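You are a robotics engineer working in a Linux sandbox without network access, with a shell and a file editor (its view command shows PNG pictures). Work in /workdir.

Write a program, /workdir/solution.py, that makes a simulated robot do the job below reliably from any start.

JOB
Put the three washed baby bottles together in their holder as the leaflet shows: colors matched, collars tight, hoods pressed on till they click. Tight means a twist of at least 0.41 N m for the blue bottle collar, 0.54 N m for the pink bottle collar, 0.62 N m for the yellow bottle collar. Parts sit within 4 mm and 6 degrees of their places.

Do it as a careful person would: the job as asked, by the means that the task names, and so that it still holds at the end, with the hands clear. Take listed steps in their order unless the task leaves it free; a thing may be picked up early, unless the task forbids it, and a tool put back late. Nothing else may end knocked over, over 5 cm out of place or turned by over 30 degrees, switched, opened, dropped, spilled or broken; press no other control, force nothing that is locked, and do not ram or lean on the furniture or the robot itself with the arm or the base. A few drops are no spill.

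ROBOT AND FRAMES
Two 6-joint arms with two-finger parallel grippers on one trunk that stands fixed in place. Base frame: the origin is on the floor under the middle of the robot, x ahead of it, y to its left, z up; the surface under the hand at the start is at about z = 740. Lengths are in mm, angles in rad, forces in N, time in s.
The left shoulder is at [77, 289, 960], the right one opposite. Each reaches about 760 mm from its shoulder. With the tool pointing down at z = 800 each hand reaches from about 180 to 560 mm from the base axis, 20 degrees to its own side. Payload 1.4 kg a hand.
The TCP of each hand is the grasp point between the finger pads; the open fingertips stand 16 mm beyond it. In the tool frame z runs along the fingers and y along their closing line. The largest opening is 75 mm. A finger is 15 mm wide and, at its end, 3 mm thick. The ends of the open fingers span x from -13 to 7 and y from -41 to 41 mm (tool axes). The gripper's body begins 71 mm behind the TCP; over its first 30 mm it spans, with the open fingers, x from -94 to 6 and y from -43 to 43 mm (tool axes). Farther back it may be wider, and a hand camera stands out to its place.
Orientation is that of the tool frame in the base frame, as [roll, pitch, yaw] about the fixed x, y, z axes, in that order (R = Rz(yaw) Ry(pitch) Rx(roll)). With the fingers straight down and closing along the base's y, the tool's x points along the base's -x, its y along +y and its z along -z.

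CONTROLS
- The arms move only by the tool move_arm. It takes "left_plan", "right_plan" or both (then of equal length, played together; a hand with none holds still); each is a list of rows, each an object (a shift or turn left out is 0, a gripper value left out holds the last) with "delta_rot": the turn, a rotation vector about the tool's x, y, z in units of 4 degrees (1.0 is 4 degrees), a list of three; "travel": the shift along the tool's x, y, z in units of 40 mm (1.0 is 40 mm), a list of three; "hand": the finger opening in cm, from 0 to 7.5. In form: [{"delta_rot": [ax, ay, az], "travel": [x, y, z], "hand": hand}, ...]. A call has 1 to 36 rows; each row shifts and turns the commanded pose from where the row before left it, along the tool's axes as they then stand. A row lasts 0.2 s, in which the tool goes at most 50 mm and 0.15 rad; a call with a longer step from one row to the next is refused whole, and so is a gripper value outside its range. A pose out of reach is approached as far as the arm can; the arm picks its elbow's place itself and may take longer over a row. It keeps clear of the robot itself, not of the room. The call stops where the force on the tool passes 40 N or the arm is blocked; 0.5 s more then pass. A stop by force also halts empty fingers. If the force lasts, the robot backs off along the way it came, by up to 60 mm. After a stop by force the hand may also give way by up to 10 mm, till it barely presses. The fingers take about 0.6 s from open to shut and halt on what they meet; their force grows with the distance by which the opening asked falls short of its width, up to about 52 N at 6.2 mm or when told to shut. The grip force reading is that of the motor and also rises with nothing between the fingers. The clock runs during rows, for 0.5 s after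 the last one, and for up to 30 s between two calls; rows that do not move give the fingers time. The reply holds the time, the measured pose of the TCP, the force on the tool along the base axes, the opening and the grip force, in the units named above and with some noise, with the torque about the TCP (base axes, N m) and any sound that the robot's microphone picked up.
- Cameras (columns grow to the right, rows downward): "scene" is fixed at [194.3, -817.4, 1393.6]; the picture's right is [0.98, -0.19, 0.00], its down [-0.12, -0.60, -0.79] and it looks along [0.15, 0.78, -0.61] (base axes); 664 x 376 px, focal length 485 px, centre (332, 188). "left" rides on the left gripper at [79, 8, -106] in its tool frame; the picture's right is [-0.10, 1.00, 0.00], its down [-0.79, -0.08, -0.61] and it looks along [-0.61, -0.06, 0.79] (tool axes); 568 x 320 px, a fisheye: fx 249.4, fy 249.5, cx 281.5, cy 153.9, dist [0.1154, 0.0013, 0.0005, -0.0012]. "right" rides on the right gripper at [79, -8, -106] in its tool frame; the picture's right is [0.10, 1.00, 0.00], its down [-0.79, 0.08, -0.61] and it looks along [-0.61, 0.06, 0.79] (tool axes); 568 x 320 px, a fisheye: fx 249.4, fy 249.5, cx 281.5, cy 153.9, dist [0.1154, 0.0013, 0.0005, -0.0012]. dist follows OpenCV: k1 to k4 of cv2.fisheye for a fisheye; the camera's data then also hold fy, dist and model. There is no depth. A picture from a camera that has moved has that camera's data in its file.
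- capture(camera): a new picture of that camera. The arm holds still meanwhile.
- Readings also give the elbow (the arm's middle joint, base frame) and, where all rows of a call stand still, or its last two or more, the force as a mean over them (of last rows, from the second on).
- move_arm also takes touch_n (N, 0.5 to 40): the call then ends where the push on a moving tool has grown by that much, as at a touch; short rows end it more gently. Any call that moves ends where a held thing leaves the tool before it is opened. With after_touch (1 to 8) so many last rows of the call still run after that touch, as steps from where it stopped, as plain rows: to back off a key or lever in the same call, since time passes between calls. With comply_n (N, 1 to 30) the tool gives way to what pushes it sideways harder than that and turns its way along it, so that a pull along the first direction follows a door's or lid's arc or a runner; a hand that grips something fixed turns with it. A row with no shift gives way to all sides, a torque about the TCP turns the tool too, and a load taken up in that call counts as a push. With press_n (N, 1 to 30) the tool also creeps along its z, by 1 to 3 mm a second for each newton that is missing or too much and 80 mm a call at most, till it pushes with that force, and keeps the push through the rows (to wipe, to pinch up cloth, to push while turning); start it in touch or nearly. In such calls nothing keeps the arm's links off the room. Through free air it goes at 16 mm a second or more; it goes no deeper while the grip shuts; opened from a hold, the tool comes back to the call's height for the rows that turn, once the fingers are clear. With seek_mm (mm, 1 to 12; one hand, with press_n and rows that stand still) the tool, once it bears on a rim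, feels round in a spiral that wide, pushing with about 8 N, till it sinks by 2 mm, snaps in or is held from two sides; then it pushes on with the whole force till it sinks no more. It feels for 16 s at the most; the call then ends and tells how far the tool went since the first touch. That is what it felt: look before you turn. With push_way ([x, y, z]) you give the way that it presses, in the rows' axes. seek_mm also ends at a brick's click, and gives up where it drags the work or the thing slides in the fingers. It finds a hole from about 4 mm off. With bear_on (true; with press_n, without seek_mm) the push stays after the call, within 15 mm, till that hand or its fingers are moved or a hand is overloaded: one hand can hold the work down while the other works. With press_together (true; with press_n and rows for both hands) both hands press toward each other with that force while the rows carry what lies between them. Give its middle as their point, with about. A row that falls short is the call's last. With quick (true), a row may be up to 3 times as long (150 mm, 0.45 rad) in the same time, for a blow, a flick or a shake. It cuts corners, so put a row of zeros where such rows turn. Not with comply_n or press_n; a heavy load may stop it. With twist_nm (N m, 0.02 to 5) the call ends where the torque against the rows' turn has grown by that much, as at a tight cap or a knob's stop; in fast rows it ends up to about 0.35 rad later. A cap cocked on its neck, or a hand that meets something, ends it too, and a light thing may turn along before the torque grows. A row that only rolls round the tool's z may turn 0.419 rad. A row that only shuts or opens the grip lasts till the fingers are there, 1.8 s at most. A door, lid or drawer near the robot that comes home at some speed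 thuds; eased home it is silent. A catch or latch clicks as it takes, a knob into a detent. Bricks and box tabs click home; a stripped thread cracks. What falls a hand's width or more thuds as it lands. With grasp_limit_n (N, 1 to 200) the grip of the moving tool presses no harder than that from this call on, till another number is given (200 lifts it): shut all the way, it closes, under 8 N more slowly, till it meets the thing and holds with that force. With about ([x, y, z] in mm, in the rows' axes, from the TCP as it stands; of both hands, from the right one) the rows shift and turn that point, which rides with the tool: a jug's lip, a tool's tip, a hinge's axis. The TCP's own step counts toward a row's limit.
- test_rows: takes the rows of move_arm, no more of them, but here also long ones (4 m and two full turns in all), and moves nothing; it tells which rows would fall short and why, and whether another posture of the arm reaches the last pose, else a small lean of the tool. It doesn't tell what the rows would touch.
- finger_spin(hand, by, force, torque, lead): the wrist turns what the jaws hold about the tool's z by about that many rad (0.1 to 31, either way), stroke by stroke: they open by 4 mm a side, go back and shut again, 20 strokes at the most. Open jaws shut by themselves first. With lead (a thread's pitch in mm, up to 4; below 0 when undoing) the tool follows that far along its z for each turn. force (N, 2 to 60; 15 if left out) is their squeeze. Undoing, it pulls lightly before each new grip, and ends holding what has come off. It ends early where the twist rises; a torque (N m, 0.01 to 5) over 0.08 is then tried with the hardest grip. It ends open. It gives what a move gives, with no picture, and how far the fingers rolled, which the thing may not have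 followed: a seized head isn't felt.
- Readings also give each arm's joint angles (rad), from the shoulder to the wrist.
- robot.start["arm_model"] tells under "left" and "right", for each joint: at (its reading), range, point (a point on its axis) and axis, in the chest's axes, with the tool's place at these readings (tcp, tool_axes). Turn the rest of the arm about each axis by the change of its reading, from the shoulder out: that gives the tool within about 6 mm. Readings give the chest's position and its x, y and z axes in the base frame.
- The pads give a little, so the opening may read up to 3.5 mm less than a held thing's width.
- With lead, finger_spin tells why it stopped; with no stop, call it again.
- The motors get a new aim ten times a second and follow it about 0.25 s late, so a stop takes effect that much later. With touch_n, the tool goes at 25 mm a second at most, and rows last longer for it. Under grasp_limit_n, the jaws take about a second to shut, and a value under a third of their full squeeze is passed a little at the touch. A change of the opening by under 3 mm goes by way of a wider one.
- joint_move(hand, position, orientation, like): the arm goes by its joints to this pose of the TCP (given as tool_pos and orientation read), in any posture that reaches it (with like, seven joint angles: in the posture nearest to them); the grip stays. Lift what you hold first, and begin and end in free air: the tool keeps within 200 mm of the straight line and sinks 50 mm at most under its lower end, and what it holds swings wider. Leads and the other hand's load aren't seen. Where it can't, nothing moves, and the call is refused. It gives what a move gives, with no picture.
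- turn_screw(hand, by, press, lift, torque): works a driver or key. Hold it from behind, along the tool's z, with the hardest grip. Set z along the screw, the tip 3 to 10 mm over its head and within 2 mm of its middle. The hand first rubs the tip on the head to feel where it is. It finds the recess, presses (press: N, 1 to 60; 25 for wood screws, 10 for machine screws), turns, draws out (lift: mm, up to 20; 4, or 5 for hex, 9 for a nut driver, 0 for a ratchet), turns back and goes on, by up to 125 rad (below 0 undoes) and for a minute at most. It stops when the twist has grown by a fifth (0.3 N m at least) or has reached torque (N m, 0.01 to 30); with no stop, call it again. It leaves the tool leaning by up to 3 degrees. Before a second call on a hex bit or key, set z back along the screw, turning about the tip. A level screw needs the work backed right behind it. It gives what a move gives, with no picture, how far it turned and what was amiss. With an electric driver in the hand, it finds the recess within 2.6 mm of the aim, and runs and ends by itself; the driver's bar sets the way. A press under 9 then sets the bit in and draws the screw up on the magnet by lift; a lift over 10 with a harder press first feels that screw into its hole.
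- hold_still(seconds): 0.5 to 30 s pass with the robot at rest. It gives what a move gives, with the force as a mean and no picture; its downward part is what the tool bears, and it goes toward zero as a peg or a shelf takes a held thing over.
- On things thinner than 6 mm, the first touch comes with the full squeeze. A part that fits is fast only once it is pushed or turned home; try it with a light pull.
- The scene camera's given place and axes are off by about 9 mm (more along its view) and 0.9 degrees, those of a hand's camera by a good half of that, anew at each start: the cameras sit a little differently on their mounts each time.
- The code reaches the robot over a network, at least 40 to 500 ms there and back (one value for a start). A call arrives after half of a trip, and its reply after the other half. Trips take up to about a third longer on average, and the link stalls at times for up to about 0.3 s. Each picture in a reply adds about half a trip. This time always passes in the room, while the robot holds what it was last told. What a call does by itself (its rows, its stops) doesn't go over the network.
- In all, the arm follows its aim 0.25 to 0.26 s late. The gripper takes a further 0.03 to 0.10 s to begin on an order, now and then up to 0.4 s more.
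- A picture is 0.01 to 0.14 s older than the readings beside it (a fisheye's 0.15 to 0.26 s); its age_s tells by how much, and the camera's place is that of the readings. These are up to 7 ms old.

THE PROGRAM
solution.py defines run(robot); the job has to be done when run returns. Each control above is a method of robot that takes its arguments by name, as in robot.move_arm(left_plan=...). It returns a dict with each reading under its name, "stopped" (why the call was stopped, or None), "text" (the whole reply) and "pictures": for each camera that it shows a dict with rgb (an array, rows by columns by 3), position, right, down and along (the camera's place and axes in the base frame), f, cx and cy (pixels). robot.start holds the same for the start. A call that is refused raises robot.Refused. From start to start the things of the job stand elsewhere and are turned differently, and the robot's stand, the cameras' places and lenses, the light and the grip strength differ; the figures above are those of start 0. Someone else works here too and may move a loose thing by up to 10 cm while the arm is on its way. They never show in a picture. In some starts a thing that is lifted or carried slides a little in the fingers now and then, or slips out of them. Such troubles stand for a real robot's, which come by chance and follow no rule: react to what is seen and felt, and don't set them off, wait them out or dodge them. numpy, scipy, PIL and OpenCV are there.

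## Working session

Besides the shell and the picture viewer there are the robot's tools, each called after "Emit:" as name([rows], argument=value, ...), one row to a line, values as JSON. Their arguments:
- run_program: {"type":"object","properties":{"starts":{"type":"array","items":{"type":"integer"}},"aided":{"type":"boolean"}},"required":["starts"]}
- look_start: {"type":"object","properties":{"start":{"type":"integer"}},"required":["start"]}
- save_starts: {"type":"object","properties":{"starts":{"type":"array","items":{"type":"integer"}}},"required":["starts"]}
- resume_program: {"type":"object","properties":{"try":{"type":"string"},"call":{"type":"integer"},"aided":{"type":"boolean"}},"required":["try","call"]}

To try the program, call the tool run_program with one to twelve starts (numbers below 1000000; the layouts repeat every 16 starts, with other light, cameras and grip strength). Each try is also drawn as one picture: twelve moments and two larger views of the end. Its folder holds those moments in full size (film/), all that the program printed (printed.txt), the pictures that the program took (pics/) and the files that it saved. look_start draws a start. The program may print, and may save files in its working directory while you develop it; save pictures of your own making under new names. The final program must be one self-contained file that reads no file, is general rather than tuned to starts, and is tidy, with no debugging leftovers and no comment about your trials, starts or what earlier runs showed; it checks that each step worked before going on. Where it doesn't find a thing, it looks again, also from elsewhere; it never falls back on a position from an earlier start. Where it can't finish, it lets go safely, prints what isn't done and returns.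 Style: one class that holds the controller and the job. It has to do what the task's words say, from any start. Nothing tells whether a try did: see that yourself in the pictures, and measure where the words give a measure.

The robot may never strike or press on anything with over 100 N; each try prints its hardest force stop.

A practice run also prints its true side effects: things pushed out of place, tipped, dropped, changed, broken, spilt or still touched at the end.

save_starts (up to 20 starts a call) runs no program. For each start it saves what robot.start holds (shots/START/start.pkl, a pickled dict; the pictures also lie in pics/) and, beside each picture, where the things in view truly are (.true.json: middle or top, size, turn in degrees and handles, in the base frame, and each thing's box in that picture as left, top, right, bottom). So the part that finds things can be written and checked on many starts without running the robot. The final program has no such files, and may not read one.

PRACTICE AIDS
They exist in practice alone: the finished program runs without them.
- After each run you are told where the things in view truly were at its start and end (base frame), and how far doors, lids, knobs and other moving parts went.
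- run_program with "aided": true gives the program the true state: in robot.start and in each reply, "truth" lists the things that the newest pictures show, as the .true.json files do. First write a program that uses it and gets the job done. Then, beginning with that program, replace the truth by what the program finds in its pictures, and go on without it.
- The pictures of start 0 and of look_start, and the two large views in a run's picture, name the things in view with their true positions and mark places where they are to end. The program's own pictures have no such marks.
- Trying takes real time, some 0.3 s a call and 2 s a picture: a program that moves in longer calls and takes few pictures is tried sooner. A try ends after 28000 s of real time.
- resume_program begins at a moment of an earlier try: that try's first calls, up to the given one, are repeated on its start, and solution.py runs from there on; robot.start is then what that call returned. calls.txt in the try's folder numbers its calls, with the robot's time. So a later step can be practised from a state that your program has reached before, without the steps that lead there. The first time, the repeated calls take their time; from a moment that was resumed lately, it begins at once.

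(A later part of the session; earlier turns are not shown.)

Emit:
run_program(starts=[66,67,68,69,70,72,73,74,78,79,80,81])

```text
start 66: the program ran to its end; ended at 1516 s after 622 calls; force stops 0; side effects: none; picture: runs/035_start66/film.png
truly, at the start (base frame, mm): bottle holder middle [627.0, -174.0, 758.0], turned -90.0 degrees; blue baby bottle middle [468.0, -162.0, 792.0], turned 46.0 degrees; bottle vent middle [572.0, -414.0, 789.0], turned -84.0 degrees; bottle nipple middle [649.0, 17.0, 758.0], turned 169.0 degrees; pink baby bottle middle [618.0, 102.0, 792.0], turned -35.0 degrees; bottle vent middle [629.0, -408.0, 789.0], turned -84.0 degrees; bottle nipple middle [420.0, 114.0, 758.0], turned -152.0 degrees; yellow baby bottle middle [462.0, 41.0, 792.0], turned 103.0 degrees; bottle vent middle [687.0, -402.0, 789.0], turned -84.0 degrees; bottle nipple middle [398.0, -424.0, 758.0], turned 144.0 degrees; blue bottle collar middle [381.0, -161.0, 750.0], turned -83.0 degrees; blue bottle hood middle [473.0, -374.0, 764.0], turned -117.0 degrees; pink bottle collar middle [469.0, -42.0, 750.0], turned -81.0 degrees; pink bottle hood middle [467.0, -282.0, 764.0], turned 168.0 degrees; yellow bottle collar middle [375.0, -77.0, 750.0], turned -113.0 degrees; yellow bottle hood middle [395.0, -260.0, 764.0], turned 93.0 degrees
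truly, at the end (base frame, mm): bottle holder middle [626.0, -172.0, 758.0], turned -89.0 degrees; blue baby bottle middle [624.0, -84.0, 798.0], turned 76.0 degrees; bottle nipple middle [624.0, -83.0, 872.0], turned -142.0 degrees; pink baby bottle middle [625.0, -173.0, 798.0], turned -17.0 degrees; bottle nipple middle [626.0, -260.0, 872.0], turned 154.0 degrees; yellow baby bottle middle [627.0, -260.0, 798.0], turned 62.0 degrees; blue bottle collar middle [624.0, -84.0, 850.0], turned 105.0 degrees; blue bottle hood middle [624.0, -84.0, 878.0], turned -118.0 degrees; pink bottle collar middle [625.0, -173.0, 850.0], turned 106.0 degrees; pink bottle hood middle [625.0, -173.0, 878.0], turned 138.0 degrees; yellow bottle collar middle [627.0, -260.0, 850.0], turned 18.0 degrees; yellow bottle hood middle [627.0, -260.0, 878.0], turned 76.0 degrees; cartridge nut middle [435.0, 335.0, 752.0], turned -90.0 degrees; gear top plate middle [378.0, -549.0, 748.0], turned -92.0 degrees; new cartridge middle [433.0, 585.0, 773.0], turned -90.0 degrees; spare window crank middle [472.0, -532.0, 755.0], turned -86.0 degrees
All three bottles are put together.

start 67: the program ran to its end; ended at 1144 s after 533 calls; force stops 0; side effects: none; picture: runs/035_start67/film.png
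truly, at the start (base frame, mm): bottle holder middle [468.0, -93.0, 758.0], turned -92.0 degrees; blue baby bottle middle [401.0, 215.0, 792.0], turned -62.0 degrees; bottle vent middle [418.0, -342.0, 789.0], turned -68.0 degrees; bottle nipple middle [243.0, 82.0, 758.0], turned 42.0 degrees; pink baby bottle middle [552.0, 96.0, 792.0], turned -116.0 degrees; bottle vent middle [472.0, -320.0, 789.0], turned -68.0 degrees; bottle nipple middle [589.0, -65.0, 758.0], turned 43.0 degrees; yellow baby bottle middle [458.0, 118.0, 792.0], turned 59.0 degrees; bottle vent middle [526.0, -298.0, 789.0], turned -68.0 degrees; bottle nipple middle [269.0, 13.0, 758.0], turned 159.0 degrees; blue bottle collar middle [383.0, -25.0, 750.0], turned -94.0 degrees; blue bottle hood middle [305.0, -332.0, 764.0], turned 2.0 degrees; pink bottle collar middle [335.0, 117.0, 750.0], turned -122.0 degrees; pink bottle hood middle [366.0, -161.0, 764.0], turned -108.0 degrees; yellow bottle collar middle [289.0, -54.0, 750.0], turned -104.0 degrees; yellow bottle hood middle [276.0, -205.0, 764.0], turned 0.0 degrees
truly, at the end (base frame, mm): bottle holder middle [469.0, -92.0, 758.0], turned -92.0 degrees; blue baby bottle middle [472.0, -5.0, 798.0], turned -57.0 degrees; bottle nipple middle [469.0, -93.0, 872.0], turned -164.0 degrees; pink baby bottle middle [469.0, -93.0, 798.0], turned -47.0 degrees; bottle nipple middle [465.0, -179.0, 872.0], turned -106.0 degrees; yellow baby bottle middle [465.0, -180.0, 798.0], turned -57.0 degrees; bottle nipple middle [471.0, -5.0, 872.0], turned -141.0 degrees; blue bottle collar middle [472.0, -5.0, 850.0], turned 69.0 degrees; blue bottle hood middle [472.0, -5.0, 878.0], turned 149.0 degrees; pink bottle collar middle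 [469.0, -93.0, 850.0], turned 169.0 degrees; pink bottle hood middle [469.0, -93.0, 878.0], turned -82.0 degrees; yellow bottle collar middle [465.0, -180.0, 850.0], turned -71.0 degrees; yellow bottle hood middle [465.0, -180.0, 878.0], turned -24.0 degrees; cartridge nut middle [335.0, 385.0, 752.0], turned -90.0 degrees; gear top plate middle [278.0, -499.0, 748.0], turned -92.0 degrees; tap dome middle [360.0, 305.0, 762.0], turned -90.0 degrees
All three bottles are put together.

start 68: the program ran to its end; ended at 1016 s after 483 calls; force stops 0; side effects: none; picture: runs/035_start68/film.png
truly, at the start (base frame, mm): bottle holder middle [462.0, 209.0, 758.0], turned -98.0 degrees; blue baby bottle middle [570.0, 129.0, 792.0], turned -171.0 degrees; bottle vent middle [398.0, -108.0, 789.0], turned -87.0 degrees; bottle nipple middle [252.0, 233.0, 758.0], turned -119.0 degrees; pink baby bottle middle [641.0, 351.0, 792.0], turned -179.0 degrees; bottle vent middle [456.0, -105.0, 789.0], turned -87.0 degrees; bottle nipple middle [297.0, 337.0, 758.0], turned 75.0 degrees; yellow baby bottle middle [358.0, 251.0, 792.0], turned -87.0 degrees; bottle vent middle [514.0, -101.0, 789.0], turned -87.0 degrees; bottle nipple middle [243.0, 92.0, 758.0], turned -13.0 degrees; blue bottle collar middle [315.0, 43.0, 750.0], turned -95.0 degrees; blue bottle hood middle [282.0, -54.0, 764.0], turned 65.0 degrees; pink bottle collar middle [355.0, 160.0, 750.0], turned -88.0 degrees; pink bottle hood middle [425.0, 22.0, 764.0], turned -52.0 degrees; yellow bottle collar middle [269.0, 163.0, 750.0], turned -78.0 degrees; yellow bottle hood middle [572.0, 16.0, 764.0], turned -32.0 degrees
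truly, at the end (base frame, mm): bottle holder middle [465.0, 209.0, 758.0], turned -99.0 degrees; blue baby bottle middle [478.0, 295.0, 798.0], turned 110.0 degrees; pink baby bottle middle [464.0, 208.0, 798.0], turned 4.0 degrees; yellow baby bottle middle [451.0, 121.0, 798.0], turned 171.0 degrees; blue bottle collar middle [478.0, 295.0, 850.0], turned 24.0 degrees; blue bottle hood middle [478.0, 295.0, 878.0], turned 83.0 degrees; pink bottle collar middle [464.0, 208.0, 850.0], turned -20.0 degrees; pink bottle hood middle [464.0, 208.0, 878.0], turned -76.0 degrees; yellow bottle collar middle [451.0, 121.0, 850.0], turned 68.0 degrees; yellow bottle hood middle [451.0, 121.0, 878.0], turned -38.0 degrees; tap dome middle [360.0, 455.0, 762.0], turned -90.0 degrees; gear top plate middle [278.0, -349.0, 748.0], turned -92.0 degrees; crank cap middle [375.0, -417.0, 746.0], turned -90.0 degrees; thumb nut middle [375.0, -474.0, 747.0], turned -90.0 degrees; gear cover middle [278.0, -549.0, 752.0], turned -90.0 degrees; cartridge nut middle [335.0, 535.0, 752.0], turned -90.0 degrees
All three bottles are put together.

start 69: the program ran to its end; ended at 1495 s after 562 calls; force stops 0; side effects: none; picture: runs/035_start69/film.png
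truly, at the start (base frame, mm): bottle holder middle [557.0, -4.0, 758.0], turned -85.0 degrees; blue baby bottle middle [399.0, 276.0, 792.0], turned 142.0 degrees; bottle vent middle [470.0, -251.0, 789.0], turned -88.0 degrees; bottle nipple middle [277.0, -12.0, 758.0], turned 4.0 degrees; pink baby bottle middle [634.0, 256.0, 792.0], turned -93.0 degrees; bottle vent middle [528.0, -250.0, 789.0], turned -88.0 degrees; bottle nipple middle [455.0, 62.0, 758.0], turned -2.0 degrees; yellow baby bottle middle [507.0, 260.0, 792.0], turned 18.0 degrees; bottle vent middle [586.0, -248.0, 789.0], turned -88.0 degrees; bottle nipple middle [534.0, 178.0, 758.0], turned -176.0 degrees; blue bottle collar middle [396.0, -26.0, 750.0], turned -90.0 degrees; blue bottle hood middle [372.0, -238.0, 764.0], turned 100.0 degrees; pink bottle collar middle [441.0, 152.0, 750.0], turned -109.0 degrees; pink bottle hood middle [426.0, -101.0, 764.0], turned 40.0 degrees; yellow bottle collar middle [364.0, 186.0, 750.0], turned -71.0 degrees; yellow bottle hood middle [284.0, -137.0, 764.0], turned 93.0 degrees
truly, at the end (base frame, mm): bottle holder middle [558.0, -4.0, 758.0], turned -85.0 degrees; blue baby bottle middle [549.0, 84.0, 798.0], turned 58.0 degrees; pink baby bottle middle [558.0, -3.0, 798.0], turned -142.0 degrees; yellow baby bottle middle [565.0, -92.0, 798.0], turned -5.0 degrees; blue bottle collar middle [549.0, 84.0, 850.0], turned 34.0 degrees; blue bottle hood middle [549.0, 84.0, 878.0], turned 128.0 degrees; pink bottle collar middle [558.0, -3.0, 850.0], turned 81.0 degrees; pink bottle hood middle [558.0, -3.0, 878.0], turned 48.0 degrees; yellow bottle collar middle [565.0, -92.0, 850.0], turned 91.0 degrees; yellow bottle hood middle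 [565.0, -92.0, 878.0], turned 54.0 degrees; gear top plate middle [328.0, -399.0, 748.0], turned -92.0 degrees; tap dome middle [410.0, 405.0, 762.0], turned -90.0 degrees; cartridge nut middle [385.0, 485.0, 752.0], turned -90.0 degrees; spare window crank middle [422.0, -382.0, 755.0], turned -86.0 degrees; crank cap middle [425.0, -467.0, 746.0], turned -90.0 degrees; gear cover middle [328.0, -599.0, 752.0], turned -90.0 degrees
All three bottles are put together.

start 70: the program ran to its end; ended at 1800 s after 718 calls; force stops 0; side effects: none; picture: runs/035_start70/film.png
truly, at the start (base frame, mm): bottle holder middle [612.0, 44.0, 758.0], turned -85.0 degrees; blue baby bottle middle [486.0, 132.0, 792.0], turned -53.0 degrees; bottle vent middle [508.0, -312.0, 789.0], turned -92.0 degrees; bottle nipple middle [751.0, 194.0, 758.0], turned 42.0 degrees; pink baby bottle middle [529.0, 218.0, 792.0], turned -91.0 degrees; bottle vent middle [566.0, -313.0, 789.0], turned -92.0 degrees; bottle nipple middle [478.0, -9.0, 758.0], turned -154.0 degrees; yellow baby bottle middle [357.0, 218.0, 792.0], turned -141.0 degrees; bottle vent middle [624.0, -315.0, 789.0], turned -92.0 degrees; bottle nipple middle [326.0, -48.0, 758.0], turned 176.0 degrees; blue bottle collar middle [364.0, -122.0, 750.0], turned -87.0 degrees; blue bottle hood middle [589.0, -185.0, 764.0], turned 131.0 degrees; pink bottle collar middle [361.0, 112.0, 750.0], turned -76.0 degrees; pink bottle hood middle [507.0, -173.0, 764.0], turned -75.0 degrees; yellow bottle collar middle [374.0, 40.0, 750.0], turned -89.0 degrees; yellow bottle hood middle [484.0, -90.0, 764.0], turned -78.0 degrees
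truly, at the end (base frame, mm): bottle holder middle [612.0, 43.0, 758.0], turned -86.0 degrees; blue baby bottle middle [604.0, 131.0, 798.0], turned -31.0 degrees; pink baby bottle middle [612.0, 43.0, 798.0], turned -17.0 degrees; yellow baby bottle middle [618.0, -45.0, 798.0], turned -159.0 degrees; blue bottle collar middle [604.0, 131.0, 850.0], turned 153.0 degrees; blue bottle hood middle [604.0, 131.0, 878.0], turned -180.0 degrees; pink bottle collar middle [612.0, 43.0, 850.0], turned -175.0 degrees; pink bottle hood middle [612.0, 43.0, 878.0], turned -37.0 degrees; yellow bottle collar middle [618.0, -45.0, 850.0], turned 77.0 degrees; yellow bottle hood middle [618.0, -45.0, 878.0], turned -48.0 degrees; gear top plate middle [378.0, -449.0, 748.0], turned -92.0 degrees; cartridge nut middle [435.0, 435.0, 752.0], turned -90.0 degrees; tap dome middle [460.0, 355.0, 762.0], turned -90.0 degrees; spare window crank middle [472.0, -432.0, 755.0], turned -86.0 degrees; crank cap middle [475.0, -517.0, 746.0], turned -90.0 degrees; gear cover middle [378.0, -649.0, 752.0], turned -90.0 degrees
Trying again: the yellow collar is not where it was.
All three bottles are put together.

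start 72: the program ran to its end; ended at 1335 s after 590 calls; force stops 0; side effects: none; picture: runs/035_start72/film.png
truly, at the start (base frame, mm): bottle holder middle [600.0, -86.0, 758.0], turned -90.0 degrees; blue baby bottle middle [633.0, 95.0, 792.0], turned 88.0 degrees; bottle vent middle [533.0, -363.0, 789.0], turned -90.0 degrees; bottle nipple middle [509.0, 67.0, 758.0], turned -1.0 degrees; pink baby bottle middle [400.0, 166.0, 792.0], turned -62.0 degrees; bottle vent middle [591.0, -363.0, 789.0], turned -90.0 degrees; bottle nipple middle [680.0, -27.0, 758.0], turned -69.0 degrees; yellow baby bottle middle [557.0, 176.0, 792.0], turned -32.0 degrees; bottle vent middle [649.0, -362.0, 789.0], turned -90.0 degrees; bottle nipple middle [438.0, -266.0, 758.0], turned 17.0 degrees; blue bottle collar middle [380.0, -92.0, 750.0], turned -97.0 degrees; blue bottle hood middle [361.0, -313.0, 764.0], turned -163.0 degrees; pink bottle collar middle [432.0, 69.0, 750.0], turned -89.0 degrees; pink bottle hood middle [493.0, -149.0, 764.0], turned -170.0 degrees; yellow bottle collar middle [364.0, -6.0, 750.0], turned -94.0 degrees; yellow bottle hood middle [481.0, -43.0, 764.0], turned 24.0 degrees
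truly, at the end (base frame, mm): bottle holder middle [600.0, -86.0, 758.0], turned -90.0 degrees; blue baby bottle middle [599.0, 1.0, 798.0], turned 63.0 degrees; bottle nipple middle [600.0, -175.0, 872.0], turned -71.0 degrees; pink baby bottle middle [600.0, -86.0, 798.0], turned -81.0 degrees; bottle nipple middle [600.0, 0.0, 872.0], turned -6.0 degrees; yellow baby bottle middle [600.0, -175.0, 798.0], turned -46.0 degrees; bottle nipple middle [600.0, -87.0, 872.0], turned 29.0 degrees; blue bottle collar middle [599.0, 1.0, 850.0], turned 125.0 degrees; blue bottle hood middle [599.0, 1.0, 878.0], turned -147.0 degrees; pink bottle collar middle [600.0, -86.0, 850.0], turned 50.0 degrees; pink bottle hood middle [600.0, -86.0, 878.0], turned 176.0 degrees; yellow bottle collar middle [600.0, -175.0, 850.0], turned 2.0 degrees; yellow bottle hood middle [600.0, -175.0, 878.0], turned 5.0 degrees; gear top plate middle [378.0, -499.0, 748.0], turned -92.0 degrees; cartridge nut middle [435.0, 385.0, 752.0], turned -90.0 degrees; spare window crank middle [472.0, -482.0, 755.0], turned -86.0 degrees
All three bottles are put together.

start 73: the program ran to its end; ended at 1245 s after 574 calls; force stops 0; side effects: none; picture: runs/035_start73/film.png
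truly, at the start (base frame, mm): bottle holder middle [558.0, 81.0, 758.0], turned -56.0 degrees; blue baby bottle middle [720.0, 320.0, 792.0], turned 180.0 degrees; bottle vent middle [531.0, -200.0, 789.0], turned -94.0 degrees; bottle nipple middle [352.0, -42.0, 758.0], turned -82.0 degrees; pink baby bottle middle [640.0, 261.0, 792.0], turned 29.0 degrees; bottle vent middle [589.0, -204.0, 789.0], turned -94.0 degrees; bottle nipple middle [468.0, -216.0, 758.0], turned 174.0 degrees; yellow baby bottle middle [536.0, 274.0, 792.0], turned 43.0 degrees; bottle vent middle [647.0, -208.0, 789.0], turned -94.0 degrees; bottle nipple middle [405.0, 183.0, 758.0], turned -166.0 degrees; blue bottle collar middle [363.0, 21.0, 750.0], turned -101.0 degrees; blue bottle hood middle [382.0, -122.0, 764.0], turned 83.0 degrees; pink bottle collar middle [423.0, 315.0, 750.0], turned -93.0 degrees; pink bottle hood middle [485.0, -107.0, 764.0], turned 150.0 degrees; yellow bottle collar middle [409.0, 97.0, 750.0], turned -89.0 degrees; yellow bottle hood middle [390.0, -212.0, 764.0], turned 58.0 degrees
truly, at the end (base frame, mm): bottle holder middle [556.0, 79.0, 758.0], turned -58.0 degrees; blue baby bottle middle [509.0, 154.0, 798.0], turned -171.0 degrees; pink baby bottle middle [556.0, 79.0, 798.0], turned -89.0 degrees; yellow baby bottle middle [602.0, 4.0, 798.0], turned 57.0 degrees; blue bottle collar middle [509.0, 154.0, 850.0], turned 114.0 degrees; blue bottle hood middle [509.0, 154.0, 878.0], turned 117.0 degrees; pink bottle collar middle [556.0, 79.0, 850.0], turned -34.0 degrees; pink bottle hood middle [556.0, 79.0, 878.0], turned 162.0 degrees; yellow bottle collar middle [602.0, 4.0, 850.0], turned 112.0 degrees; yellow bottle hood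 middle [602.0, 4.0, 878.0], turned 96.0 degrees; gear top plate middle [378.0, -349.0, 748.0], turned -92.0 degrees; gear cover middle [378.0, -549.0, 752.0], turned -90.0 degrees; tap dome middle [460.0, 455.0, 762.0], turned -90.0 degrees; cartridge nut middle [435.0, 535.0, 752.0], turned -90.0 degrees; crank cap middle [475.0, -417.0, 746.0], turned -90.0 degrees; thumb nut middle [475.0, -474.0, 747.0], turned -90.0 degrees
All three bottles are put together.

start 74: the program ran to its end; ended at 1399 s after 581 calls; force stops 0; side effects: none; picture: runs/035_start74/film.png
truly, at the start (base frame, mm): bottle holder middle [536.0, -20.0, 758.0], turned -86.0 degrees; blue baby bottle middle [523.0, 243.0, 792.0], turned -80.0 degrees; bottle vent middle [498.0, -235.0, 789.0], turned -76.0 degrees; bottle nipple middle [406.0, 105.0, 758.0], turned 111.0 degrees; pink baby bottle middle [609.0, 211.0, 792.0], turned -45.0 degrees; bottle vent middle [554.0, -221.0, 789.0], turned -76.0 degrees; bottle nipple middle [627.0, -42.0, 758.0], turned 145.0 degrees; yellow baby bottle middle [398.0, 198.0, 792.0], turned 99.0 degrees; bottle vent middle [611.0, -207.0, 789.0], turned -76.0 degrees; bottle nipple middle [446.0, 39.0, 758.0], turned 152.0 degrees; blue bottle collar middle [347.0, -49.0, 750.0], turned -89.0 degrees; blue bottle hood middle [377.0, -205.0, 764.0], turned -67.0 degrees; pink bottle collar middle [331.0, 112.0, 750.0], turned -65.0 degrees; pink bottle hood middle [414.0, -91.0, 764.0], turned 90.0 degrees; yellow bottle collar middle [350.0, 21.0, 750.0], turned -75.0 degrees; yellow bottle hood middle [286.0, -131.0, 764.0], turned 20.0 degrees
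truly, at the end (base frame, mm): bottle holder middle [536.0, -18.0, 758.0], turned -85.0 degrees; blue baby bottle middle [528.0, 69.0, 798.0], turned -156.0 degrees; pink baby bottle middle [536.0, -19.0, 798.0], turned -84.0 degrees; yellow baby bottle middle [543.0, -106.0, 798.0], turned 96.0 degrees; blue bottle collar middle [528.0, 69.0, 850.0], turned 47.0 degrees; blue bottle hood middle [528.0, 69.0, 878.0], turned -35.0 degrees; pink bottle collar middle [536.0, -19.0, 850.0], turned 60.0 degrees; pink bottle hood middle [536.0, -19.0, 878.0], turned 90.0 degrees; yellow bottle collar middle [543.0, -106.0, 850.0], turned 78.0 degrees; yellow bottle hood middle [543.0, -106.0, 878.0], turned 2.0 degrees; gear top plate middle [328.0, -449.0, 748.0], turned -92.0 degrees; spare window crank middle [422.0, -432.0, 755.0], turned -86.0 degrees; crank cap middle [425.0, -517.0, 746.0], turned -90.0 degrees; pivot bushing middle [490.0, -439.0, 749.0], turned -90.0 degrees; thumb nut middle [425.0, -574.0, 747.0], turned -90.0 degrees; spare tap lever middle [517.0, 435.0, 752.0], turned -90.0 degrees
All three bottles are put together.

start 78: the program ran to its end; ended at 1352 s after 595 calls; force stops 0; side effects: none; picture: runs/035_start78/film.png
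truly, at the start (base frame, mm): bottle holder middle [550.0, 14.0, 758.0], turned -90.0 degrees; blue baby bottle middle [437.0, 157.0, 792.0], turned 72.0 degrees; bottle vent middle [466.0, -190.0, 789.0], turned -116.0 degrees; bottle nipple middle [392.0, -159.0, 758.0], turned 2.0 degrees; pink baby bottle middle [565.0, 211.0, 792.0], turned -80.0 degrees; bottle vent middle [518.0, -216.0, 789.0], turned -116.0 degrees; bottle nipple middle [313.0, 252.0, 758.0], turned -172.0 degrees; yellow baby bottle middle [414.0, 257.0, 792.0], turned -25.0 degrees; bottle vent middle [570.0, -242.0, 789.0], turned -116.0 degrees; bottle nipple middle [634.0, 108.0, 758.0], turned -15.0 degrees; blue bottle collar middle [331.0, -6.0, 750.0], turned -77.0 degrees; blue bottle hood middle [331.0, -233.0, 764.0], turned -60.0 degrees; pink bottle collar middle [351.0, 165.0, 750.0], turned -67.0 degrees; pink bottle hood middle [450.0, -5.0, 764.0], turned 9.0 degrees; yellow bottle collar middle [347.0, 82.0, 750.0], turned -100.0 degrees; yellow bottle hood middle [307.0, -133.0, 764.0], turned 16.0 degrees
truly, at the end (base frame, mm): bottle holder middle [549.0, 13.0, 758.0], turned -90.0 degrees; blue baby bottle middle [549.0, 102.0, 798.0], turned 23.0 degrees; pink baby bottle middle [548.0, 14.0, 798.0], turned -157.0 degrees; yellow baby bottle middle [547.0, -75.0, 798.0], turned -42.0 degrees; blue bottle collar middle [549.0, 102.0, 850.0], turned 61.0 degrees; blue bottle hood middle [549.0, 102.0, 878.0], turned -26.0 degrees; pink bottle collar middle [548.0, 14.0, 850.0], turned 124.0 degrees; pink bottle hood middle [548.0, 14.0, 878.0], turned 9.0 degrees; yellow bottle collar middle [547.0, -75.0, 850.0], turned 55.0 degrees; yellow bottle hood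 middle [547.0, -75.0, 878.0], turned -17.0 degrees; gear top plate middle [328.0, -399.0, 748.0], turned -92.0 degrees; tap dome middle [410.0, 405.0, 762.0], turned -90.0 degrees; cartridge nut middle [385.0, 485.0, 752.0], turned -90.0 degrees; spare window crank middle [422.0, -382.0, 755.0], turned -86.0 degrees; crank cap middle [425.0, -467.0, 746.0], turned -90.0 degrees; gear cover middle [328.0, -599.0, 752.0], turned -90.0 degrees
All three bottles are put together.

start 79: the program ran to its end; ended at 1370 s after 643 calls; force stops 0; side effects: none; picture: runs/035_start79/film.png
truly, at the start (base frame, mm): bottle holder middle [625.0, 20.0, 758.0], turned -80.0 degrees; blue baby bottle middle [470.0, 79.0, 792.0], turned 175.0 degrees; bottle vent middle [481.0, -169.0, 789.0], turned -93.0 degrees; bottle nipple middle [427.0, 276.0, 758.0], turned 30.0 degrees; pink baby bottle middle [596.0, 221.0, 792.0], turned 13.0 degrees; bottle vent middle [539.0, -172.0, 789.0], turned -93.0 degrees; bottle nipple middle [493.0, 270.0, 758.0], turned 100.0 degrees; yellow baby bottle middle [513.0, 201.0, 792.0], turned -155.0 degrees; bottle vent middle [597.0, -174.0, 789.0], turned -93.0 degrees; bottle nipple middle [454.0, -6.0, 758.0], turned 16.0 degrees; blue bottle collar middle [358.0, -17.0, 750.0], turned -104.0 degrees; blue bottle hood middle [399.0, -205.0, 764.0], turned 170.0 degrees; pink bottle collar middle [429.0, 191.0, 750.0], turned -103.0 degrees; pink bottle hood middle [481.0, -81.0, 764.0], turned -102.0 degrees; yellow bottle collar middle [356.0, 107.0, 750.0], turned -86.0 degrees; yellow bottle hood middle [351.0, -116.0, 764.0], turned -148.0 degrees
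truly, at the end (base frame, mm): bottle holder middle [623.0, 18.0, 758.0], turned -81.0 degrees; blue baby bottle middle [609.0, 105.0, 798.0], turned -166.0 degrees; pink baby bottle middle [623.0, 18.0, 798.0], turned 78.0 degrees; yellow baby bottle middle [637.0, -69.0, 798.0], turned 140.0 degrees; blue bottle collar middle [609.0, 105.0, 850.0], turned 114.0 degrees; blue bottle hood middle [609.0, 105.0, 878.0], turned 175.0 degrees; pink bottle collar middle [623.0, 18.0, 850.0], turned 75.0 degrees; pink bottle hood middle [623.0, 18.0, 878.0], turned -51.0 degrees; yellow bottle collar middle [637.0, -69.0, 850.0], turned 57.0 degrees; yellow bottle hood middle [637.0, -69.0, 878.0], turned -158.0 degrees; gear top plate middle [378.0, -399.0, 748.0], turned -92.0 degrees; tap dome middle [460.0, 405.0, 762.0], turned -90.0 degrees; cartridge nut middle [435.0, 485.0, 752.0], turned -90.0 degrees; gear cover middle [378.0, -599.0, 752.0], turned -90.0 degrees; spare window crank middle [472.0, -382.0, 755.0], turned -86.0 degrees; crank cap middle [475.0, -467.0, 746.0], turned -90.0 degrees
All three bottles are put together.

start 80: the program ran to its end; ended at 1140 s after 543 calls; force stops 0; side effects: none; picture: runs/035_start80/film.png
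truly, at the start (base frame, mm): bottle holder middle [501.0, -95.0, 758.0], turned -89.0 degrees; blue baby bottle middle [439.0, 88.0, 792.0], turned -38.0 degrees; bottle vent middle [370.0, -307.0, 789.0], turned -80.0 degrees; bottle nipple middle [220.0, 149.0, 758.0], turned 20.0 degrees; pink baby bottle middle [583.0, 171.0, 792.0], turned -73.0 degrees; bottle vent middle [427.0, -298.0, 789.0], turned -80.0 degrees; bottle nipple middle [597.0, -29.0, 758.0], turned 174.0 degrees; yellow baby bottle middle [342.0, -176.0, 792.0], turned 7.0 degrees; bottle vent middle [484.0, -288.0, 789.0], turned -80.0 degrees; bottle nipple middle [363.0, -389.0, 758.0], turned 122.0 degrees; blue bottle collar middle [268.0, -185.0, 750.0], turned -93.0 degrees; blue bottle hood middle [257.0, -358.0, 764.0], turned -27.0 degrees; pink bottle collar middle [308.0, 111.0, 750.0], turned -109.0 degrees; pink bottle hood middle [414.0, -114.0, 764.0], turned 4.0 degrees; yellow bottle collar middle [317.0, -15.0, 750.0], turned -86.0 degrees; yellow bottle hood middle [398.0, -20.0, 764.0], turned -25.0 degrees
truly, at the end (base frame, mm): bottle holder middle [501.0, -94.0, 758.0], turned -89.0 degrees; blue baby bottle middle [499.0, -7.0, 798.0], turned -22.0 degrees; bottle nipple middle [502.0, -182.0, 872.0], turned 177.0 degrees; pink baby bottle middle [501.0, -94.0, 798.0], turned 173.0 degrees; bottle nipple middle [500.0, -94.0, 872.0], turned -172.0 degrees; yellow baby bottle middle [502.0, -183.0, 798.0], turned -70.0 degrees; bottle nipple middle [499.0, -7.0, 872.0], turned -99.0 degrees; blue bottle collar middle [499.0, -7.0, 850.0], turned 135.0 degrees; blue bottle hood middle [499.0, -7.0, 878.0], turned 88.0 degrees; pink bottle collar middle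 [501.0, -94.0, 850.0], turned -47.0 degrees; pink bottle hood middle [501.0, -94.0, 878.0], turned 49.0 degrees; yellow bottle collar middle [502.0, -183.0, 850.0], turned -24.0 degrees; yellow bottle hood middle [502.0, -183.0, 878.0], turned -18.0 degrees; cartridge nut middle [335.0, 385.0, 752.0], turned -90.0 degrees; gear top plate middle [278.0, -499.0, 748.0], turned -92.0 degrees; spare window crank middle [372.0, -482.0, 755.0], turned -86.0 degrees
All three bottles are put together.

start 81: the program ran to its end; ended at 1167 s after 497 calls; force stops 0; side effects: none; picture: runs/035_start81/film.png
truly, at the start (base frame, mm): bottle holder middle [515.0, 47.0, 758.0], turned -92.0 degrees; blue baby bottle middle [545.0, 322.0, 792.0], turned -168.0 degrees; bottle vent middle [502.0, -133.0, 789.0], turned -97.0 degrees; bottle nipple middle [607.0, 107.0, 758.0], turned 134.0 degrees; pink baby bottle middle [630.0, 205.0, 792.0], turned 176.0 degrees; bottle vent middle [560.0, -140.0, 789.0], turned -97.0 degrees; bottle nipple middle [409.0, 174.0, 758.0], turned -126.0 degrees; yellow baby bottle middle [418.0, 267.0, 792.0], turned 153.0 degrees; bottle vent middle [617.0, -146.0, 789.0], turned -97.0 degrees; bottle nipple middle [360.0, -122.0, 758.0], turned 13.0 degrees; blue bottle collar middle [343.0, 43.0, 750.0], turned -89.0 degrees; blue bottle hood middle [419.0, 80.0, 764.0], turned 26.0 degrees; pink bottle collar middle [324.0, 200.0, 750.0], turned -111.0 degrees; pink bottle hood middle [384.0, -50.0, 764.0], turned 67.0 degrees; yellow bottle collar middle [321.0, 114.0, 750.0], turned -83.0 degrees; yellow bottle hood middle [352.0, -210.0, 764.0], turned -159.0 degrees
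truly, at the end (base frame, mm): bottle holder middle [516.0, 47.0, 758.0], turned -92.0 degrees; blue baby bottle middle [519.0, 135.0, 798.0], turned 120.0 degrees; pink baby bottle middle [516.0, 47.0, 798.0], turned 29.0 degrees; yellow baby bottle middle [512.0, -41.0, 798.0], turned 37.0 degrees; blue bottle collar middle [519.0, 135.0, 850.0], turned 29.0 degrees; blue bottle hood middle [519.0, 135.0, 878.0], turned 14.0 degrees; pink bottle collar middle [516.0, 47.0, 850.0], turned -7.0 degrees; pink bottle hood middle [516.0, 47.0, 878.0], turned 85.0 degrees; yellow bottle collar middle [512.0, -41.0, 850.0], turned -26.0 degrees; yellow bottle hood middle [512.0, -41.0, 878.0], turned -130.0 degrees; tap dome middle [410.0, 455.0, 762.0], turned -90.0 degrees; gear top plate middle [328.0, -349.0, 748.0], turned -92.0 degrees; gear cover middle [328.0, -549.0, 752.0], turned -90.0 degrees; cartridge nut middle [385.0, 535.0, 752.0], turned -90.0 degrees; crank cap middle [425.0, -417.0, 746.0], turned -90.0 degrees; thumb nut middle [425.0, -474.0, 747.0], turned -90.0 degrees
All three bottles are put together.
```

```bash
cd /workdir; cp solution.py keep/solution_035.py; ls runs/035_start70 runs/035_start70/film; tail -5 runs/035_start70/calls.txt | cut -c1-300; cat runs/035_start*/printed.txt; python - <<'E'
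import cv2; print(cv2.imread('/workdir/runs/035_start70/film.png').shape)
E
```

```text
runs/035_start70:
calls.txt
film
film.png
pics
printed.txt
solution.py

runs/035_start70/film:
00_0s.png
01_42s.png
02_128s.png
03_195s.png
04_294s.png
05_413s.png
06_652s.png
07_903s.png
08_1117s.png
09_1311s.png
10_1615s.png
11_1800s.png
714 1783.2 s capture
715 1788.9 s move_arm
716 1789.3 s capture
717 1792.6 s joint_move
718 1800.2 s move_arm
All three bottles are put together.
All three bottles are put together.
All three bottles are put together.
All three bottles are put together.
Trying again: the yellow collar is not where it was.
All three bottles are put together.
All three bottles are put together.
All three bottles are put together.
All three bottles are put together.
All three bottles are put together.
All three bottles are put together.
All three bottles are put together.
All three bottles are put together.
(1000, 1280, 3)
```

View /workdir/runs/035_start70/film.png

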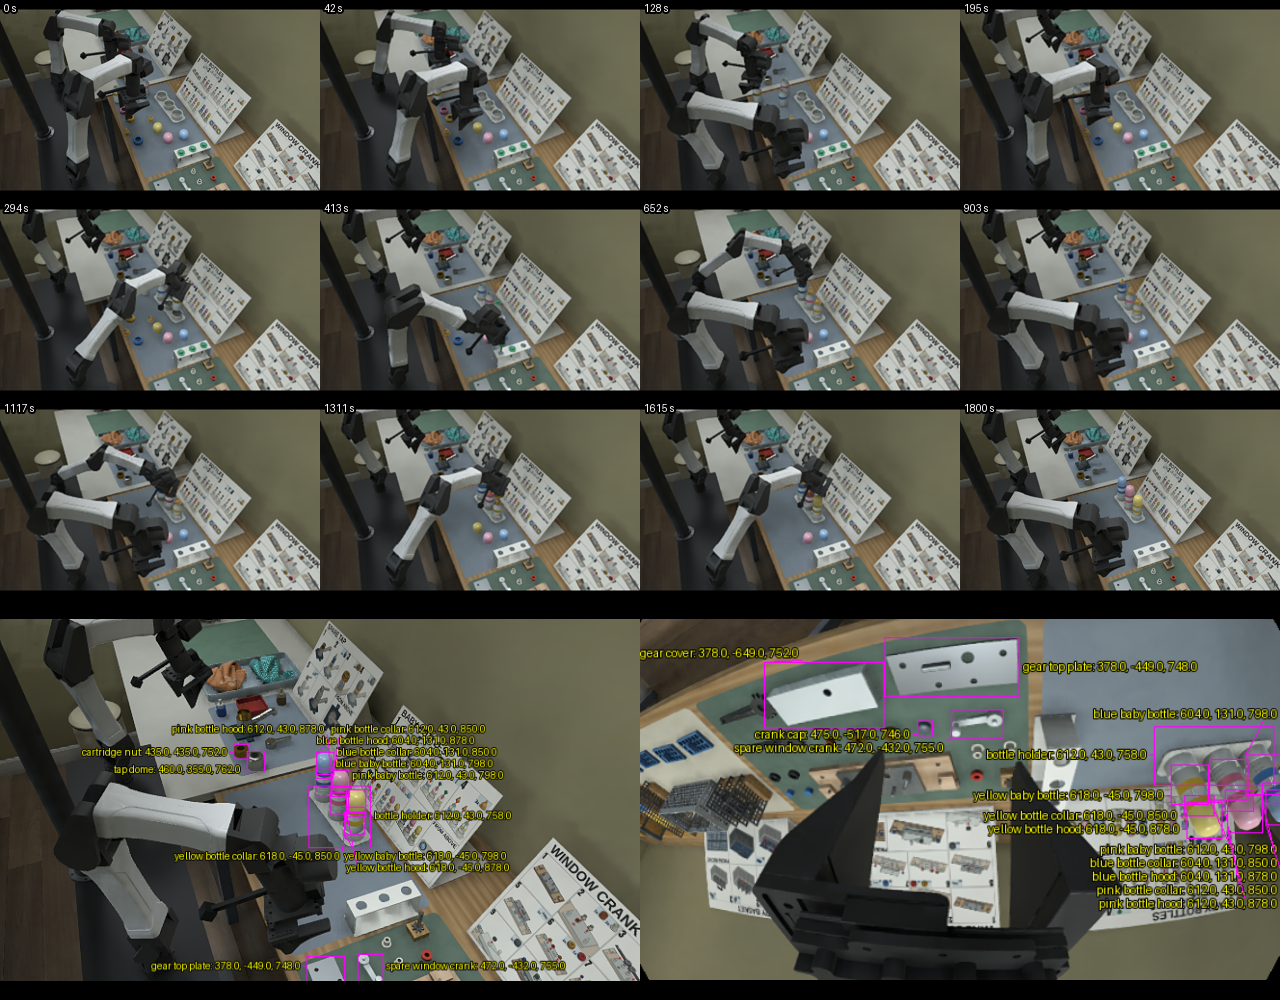

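```bash
cd /workdir; python - <<'E'
import cv2,glob,os,numpy as np
T=[];S=[]
for s in (66,67,68,69,70,72,73,74,78,79,80,81):
    d=f'runs/035_start{s}'
    f=sorted((f for f in glob.glob(d+'/pics/*.png')),key=lambda f:int(os.path.basename(f).split('_')[0]))
    im=cv2.imread(f[-2])[0:260,94:474]; im=cv2.rotate(im,cv2.ROTATE_180); im=im.copy(); cv2.putText(im,str(s),(5,20),0,.7,(0,255,255),2); T.append(im)
    im=cv2.imread(sorted(glob.glob(d+'/film/*.png'))[-1]); im=cv2.resize(im,(664,376))[60:376,160:540].copy(); cv2.putText(im,str(s),(5,20),0,.7,(0,255,255),2); S.append(im)
g=lambda T:np.vstack([np.hstack(T[i:i+4]) for i in (0,4,8)])
cv2.imwrite('view/end35_hand.png',g(T)); cv2.imwrite('view/end35_scene.png',g(S))
E
```

```text
(no output)
```

View /workdir/view/end35_hand.png

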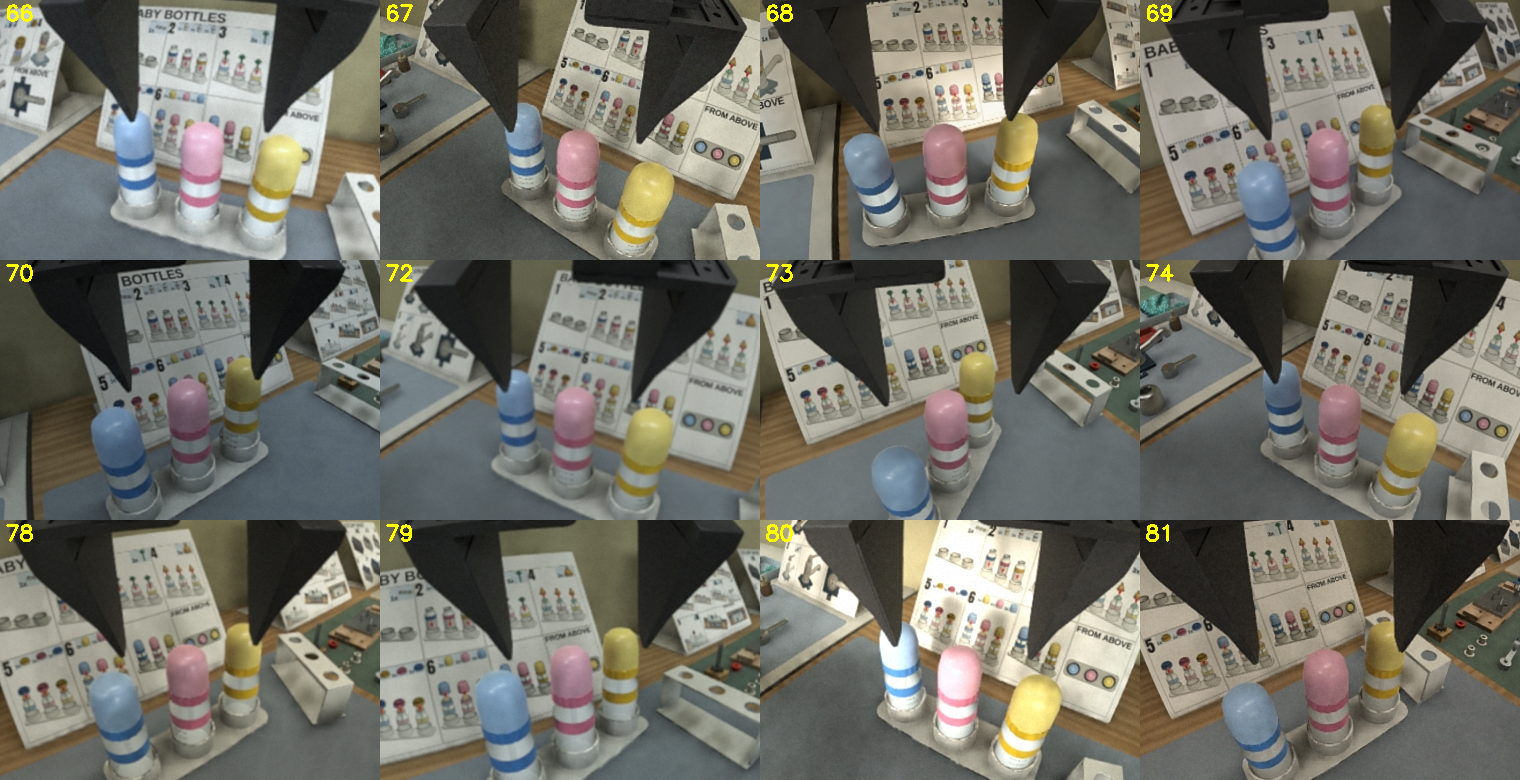

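View /workdir/view/end35_scene.png

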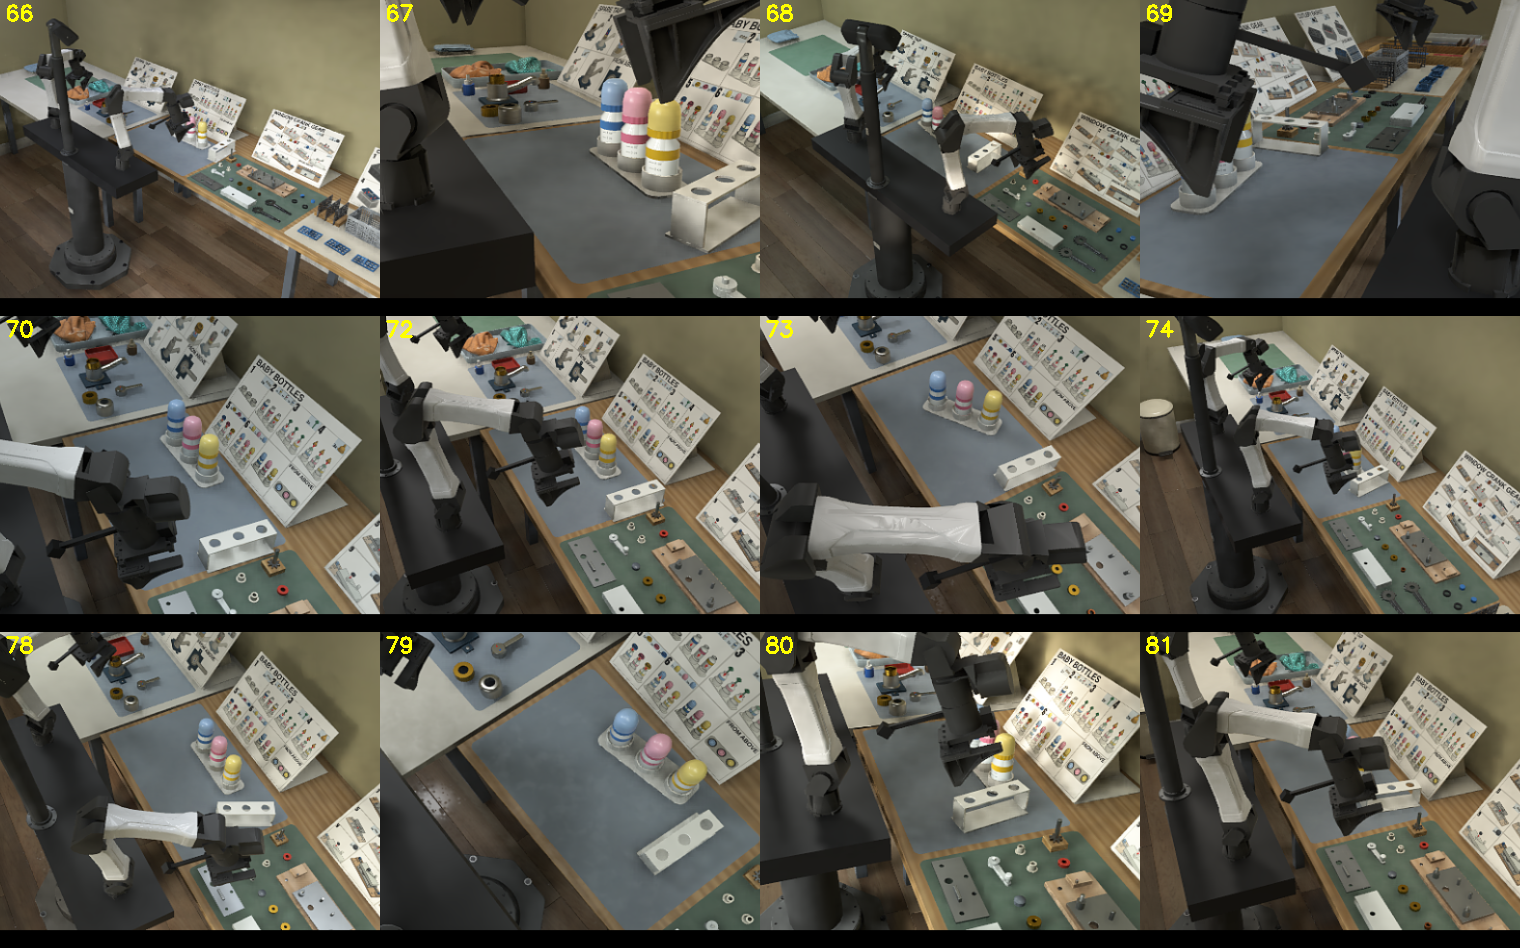

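```bash
cd /workdir; ls runs/035_start70/pics | grep png | wc -l; ls runs/035_start70/pics | grep png | sort -n | sed -n '1,5p;60,64p'; head -30 runs/035_start70/calls.txt | tail -5; python - <<'E'
import re
L=[l.split() for l in open('/workdir/runs/035_start70/calls.txt')]
L=[l for l in L if l and l[0].isdigit()]
t=[float(l[1]) for l in L]
k=0
for i,l in enumerate(L):
    if l[3]=='capture': k+=1
    if i and t[i]-t[i-1]>9: print(l,k,round(t[i]-t[i-1],1))
E
ls runs/035_start70/pics | grep json | sort -n | sed -n 100p; cat runs/035_start70/pics/$(ls runs/035_start70/pics | grep json | sort -n | sed -n 100p) | head -c 600
```

```text
230
000_left.png
000_right.png
000_scene.png
002_left.png
003_right.png
147_left.png
150_left.png
152_left.png
155_left.png
158_left.png
26 42.5 s capture
27 43.1 s capture
28 46.7 s move_arm
29 47.2 s capture
30 47.8 s capture
['31', '82.5', 's', 'move_arm'] 20 34.7
['75', '221.1', 's', 'move_arm'] 40 17.9
['130', '362.8', 's', 'move_arm'] 61 9.9
['182', '486.0', 's', 'move_arm'] 82 13.5
['362', '932.1', 's', 'move_arm'] 136 9.3
['678', '1685.4', 's', 'move_arm'] 212 10.6
257_left.json
{"position": [495.7, 98.1, 958.6], "right": [0.4403, 0.8977, 0.017], "down": [0.2122, -0.1224, 0.9695], "along": [0.8724, -0.4233, -0.2444], "f": 249.4, "cx": 281.5, "cy": 153.9, "fy": 249.5, "dist": [0.1154, 0.0013, 0.0005, -0.0012], "model": "fisheye", "age_s": 0.235}
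```

```bash
cd /workdir; python - <<'E'
import cv2,glob,os,numpy as np
d='runs/035_start70'
f=sorted((f for f in glob.glob(d+'/pics/*.png')),key=lambda f:int(os.path.basename(f).split('_')[0]))
f=[x for x in f if 225<=int(os.path.basename(x).split('_')[0])<=700]
print(len(f))
T=[]
for x in f:
    im=cv2.rotate(cv2.imread(x)[0:260,124:444],cv2.ROTATE_180); im=cv2.resize(im,(128,104),interpolation=cv2.INTER_AREA); im=np.uint8(np.clip(im*1.4,0,255)); cv2.putText(im,os.path.basename(x).split('_')[0],(2,11),0,.4,(0,255,255),1); T.append(im)
while len(T)%13: T.append(0*T[0])
cv2.imwrite('view/s70.png',np.vstack([np.hstack(T[i:i+13]) for i in range(0,len(T),13)]))
E
```

```text
116
```

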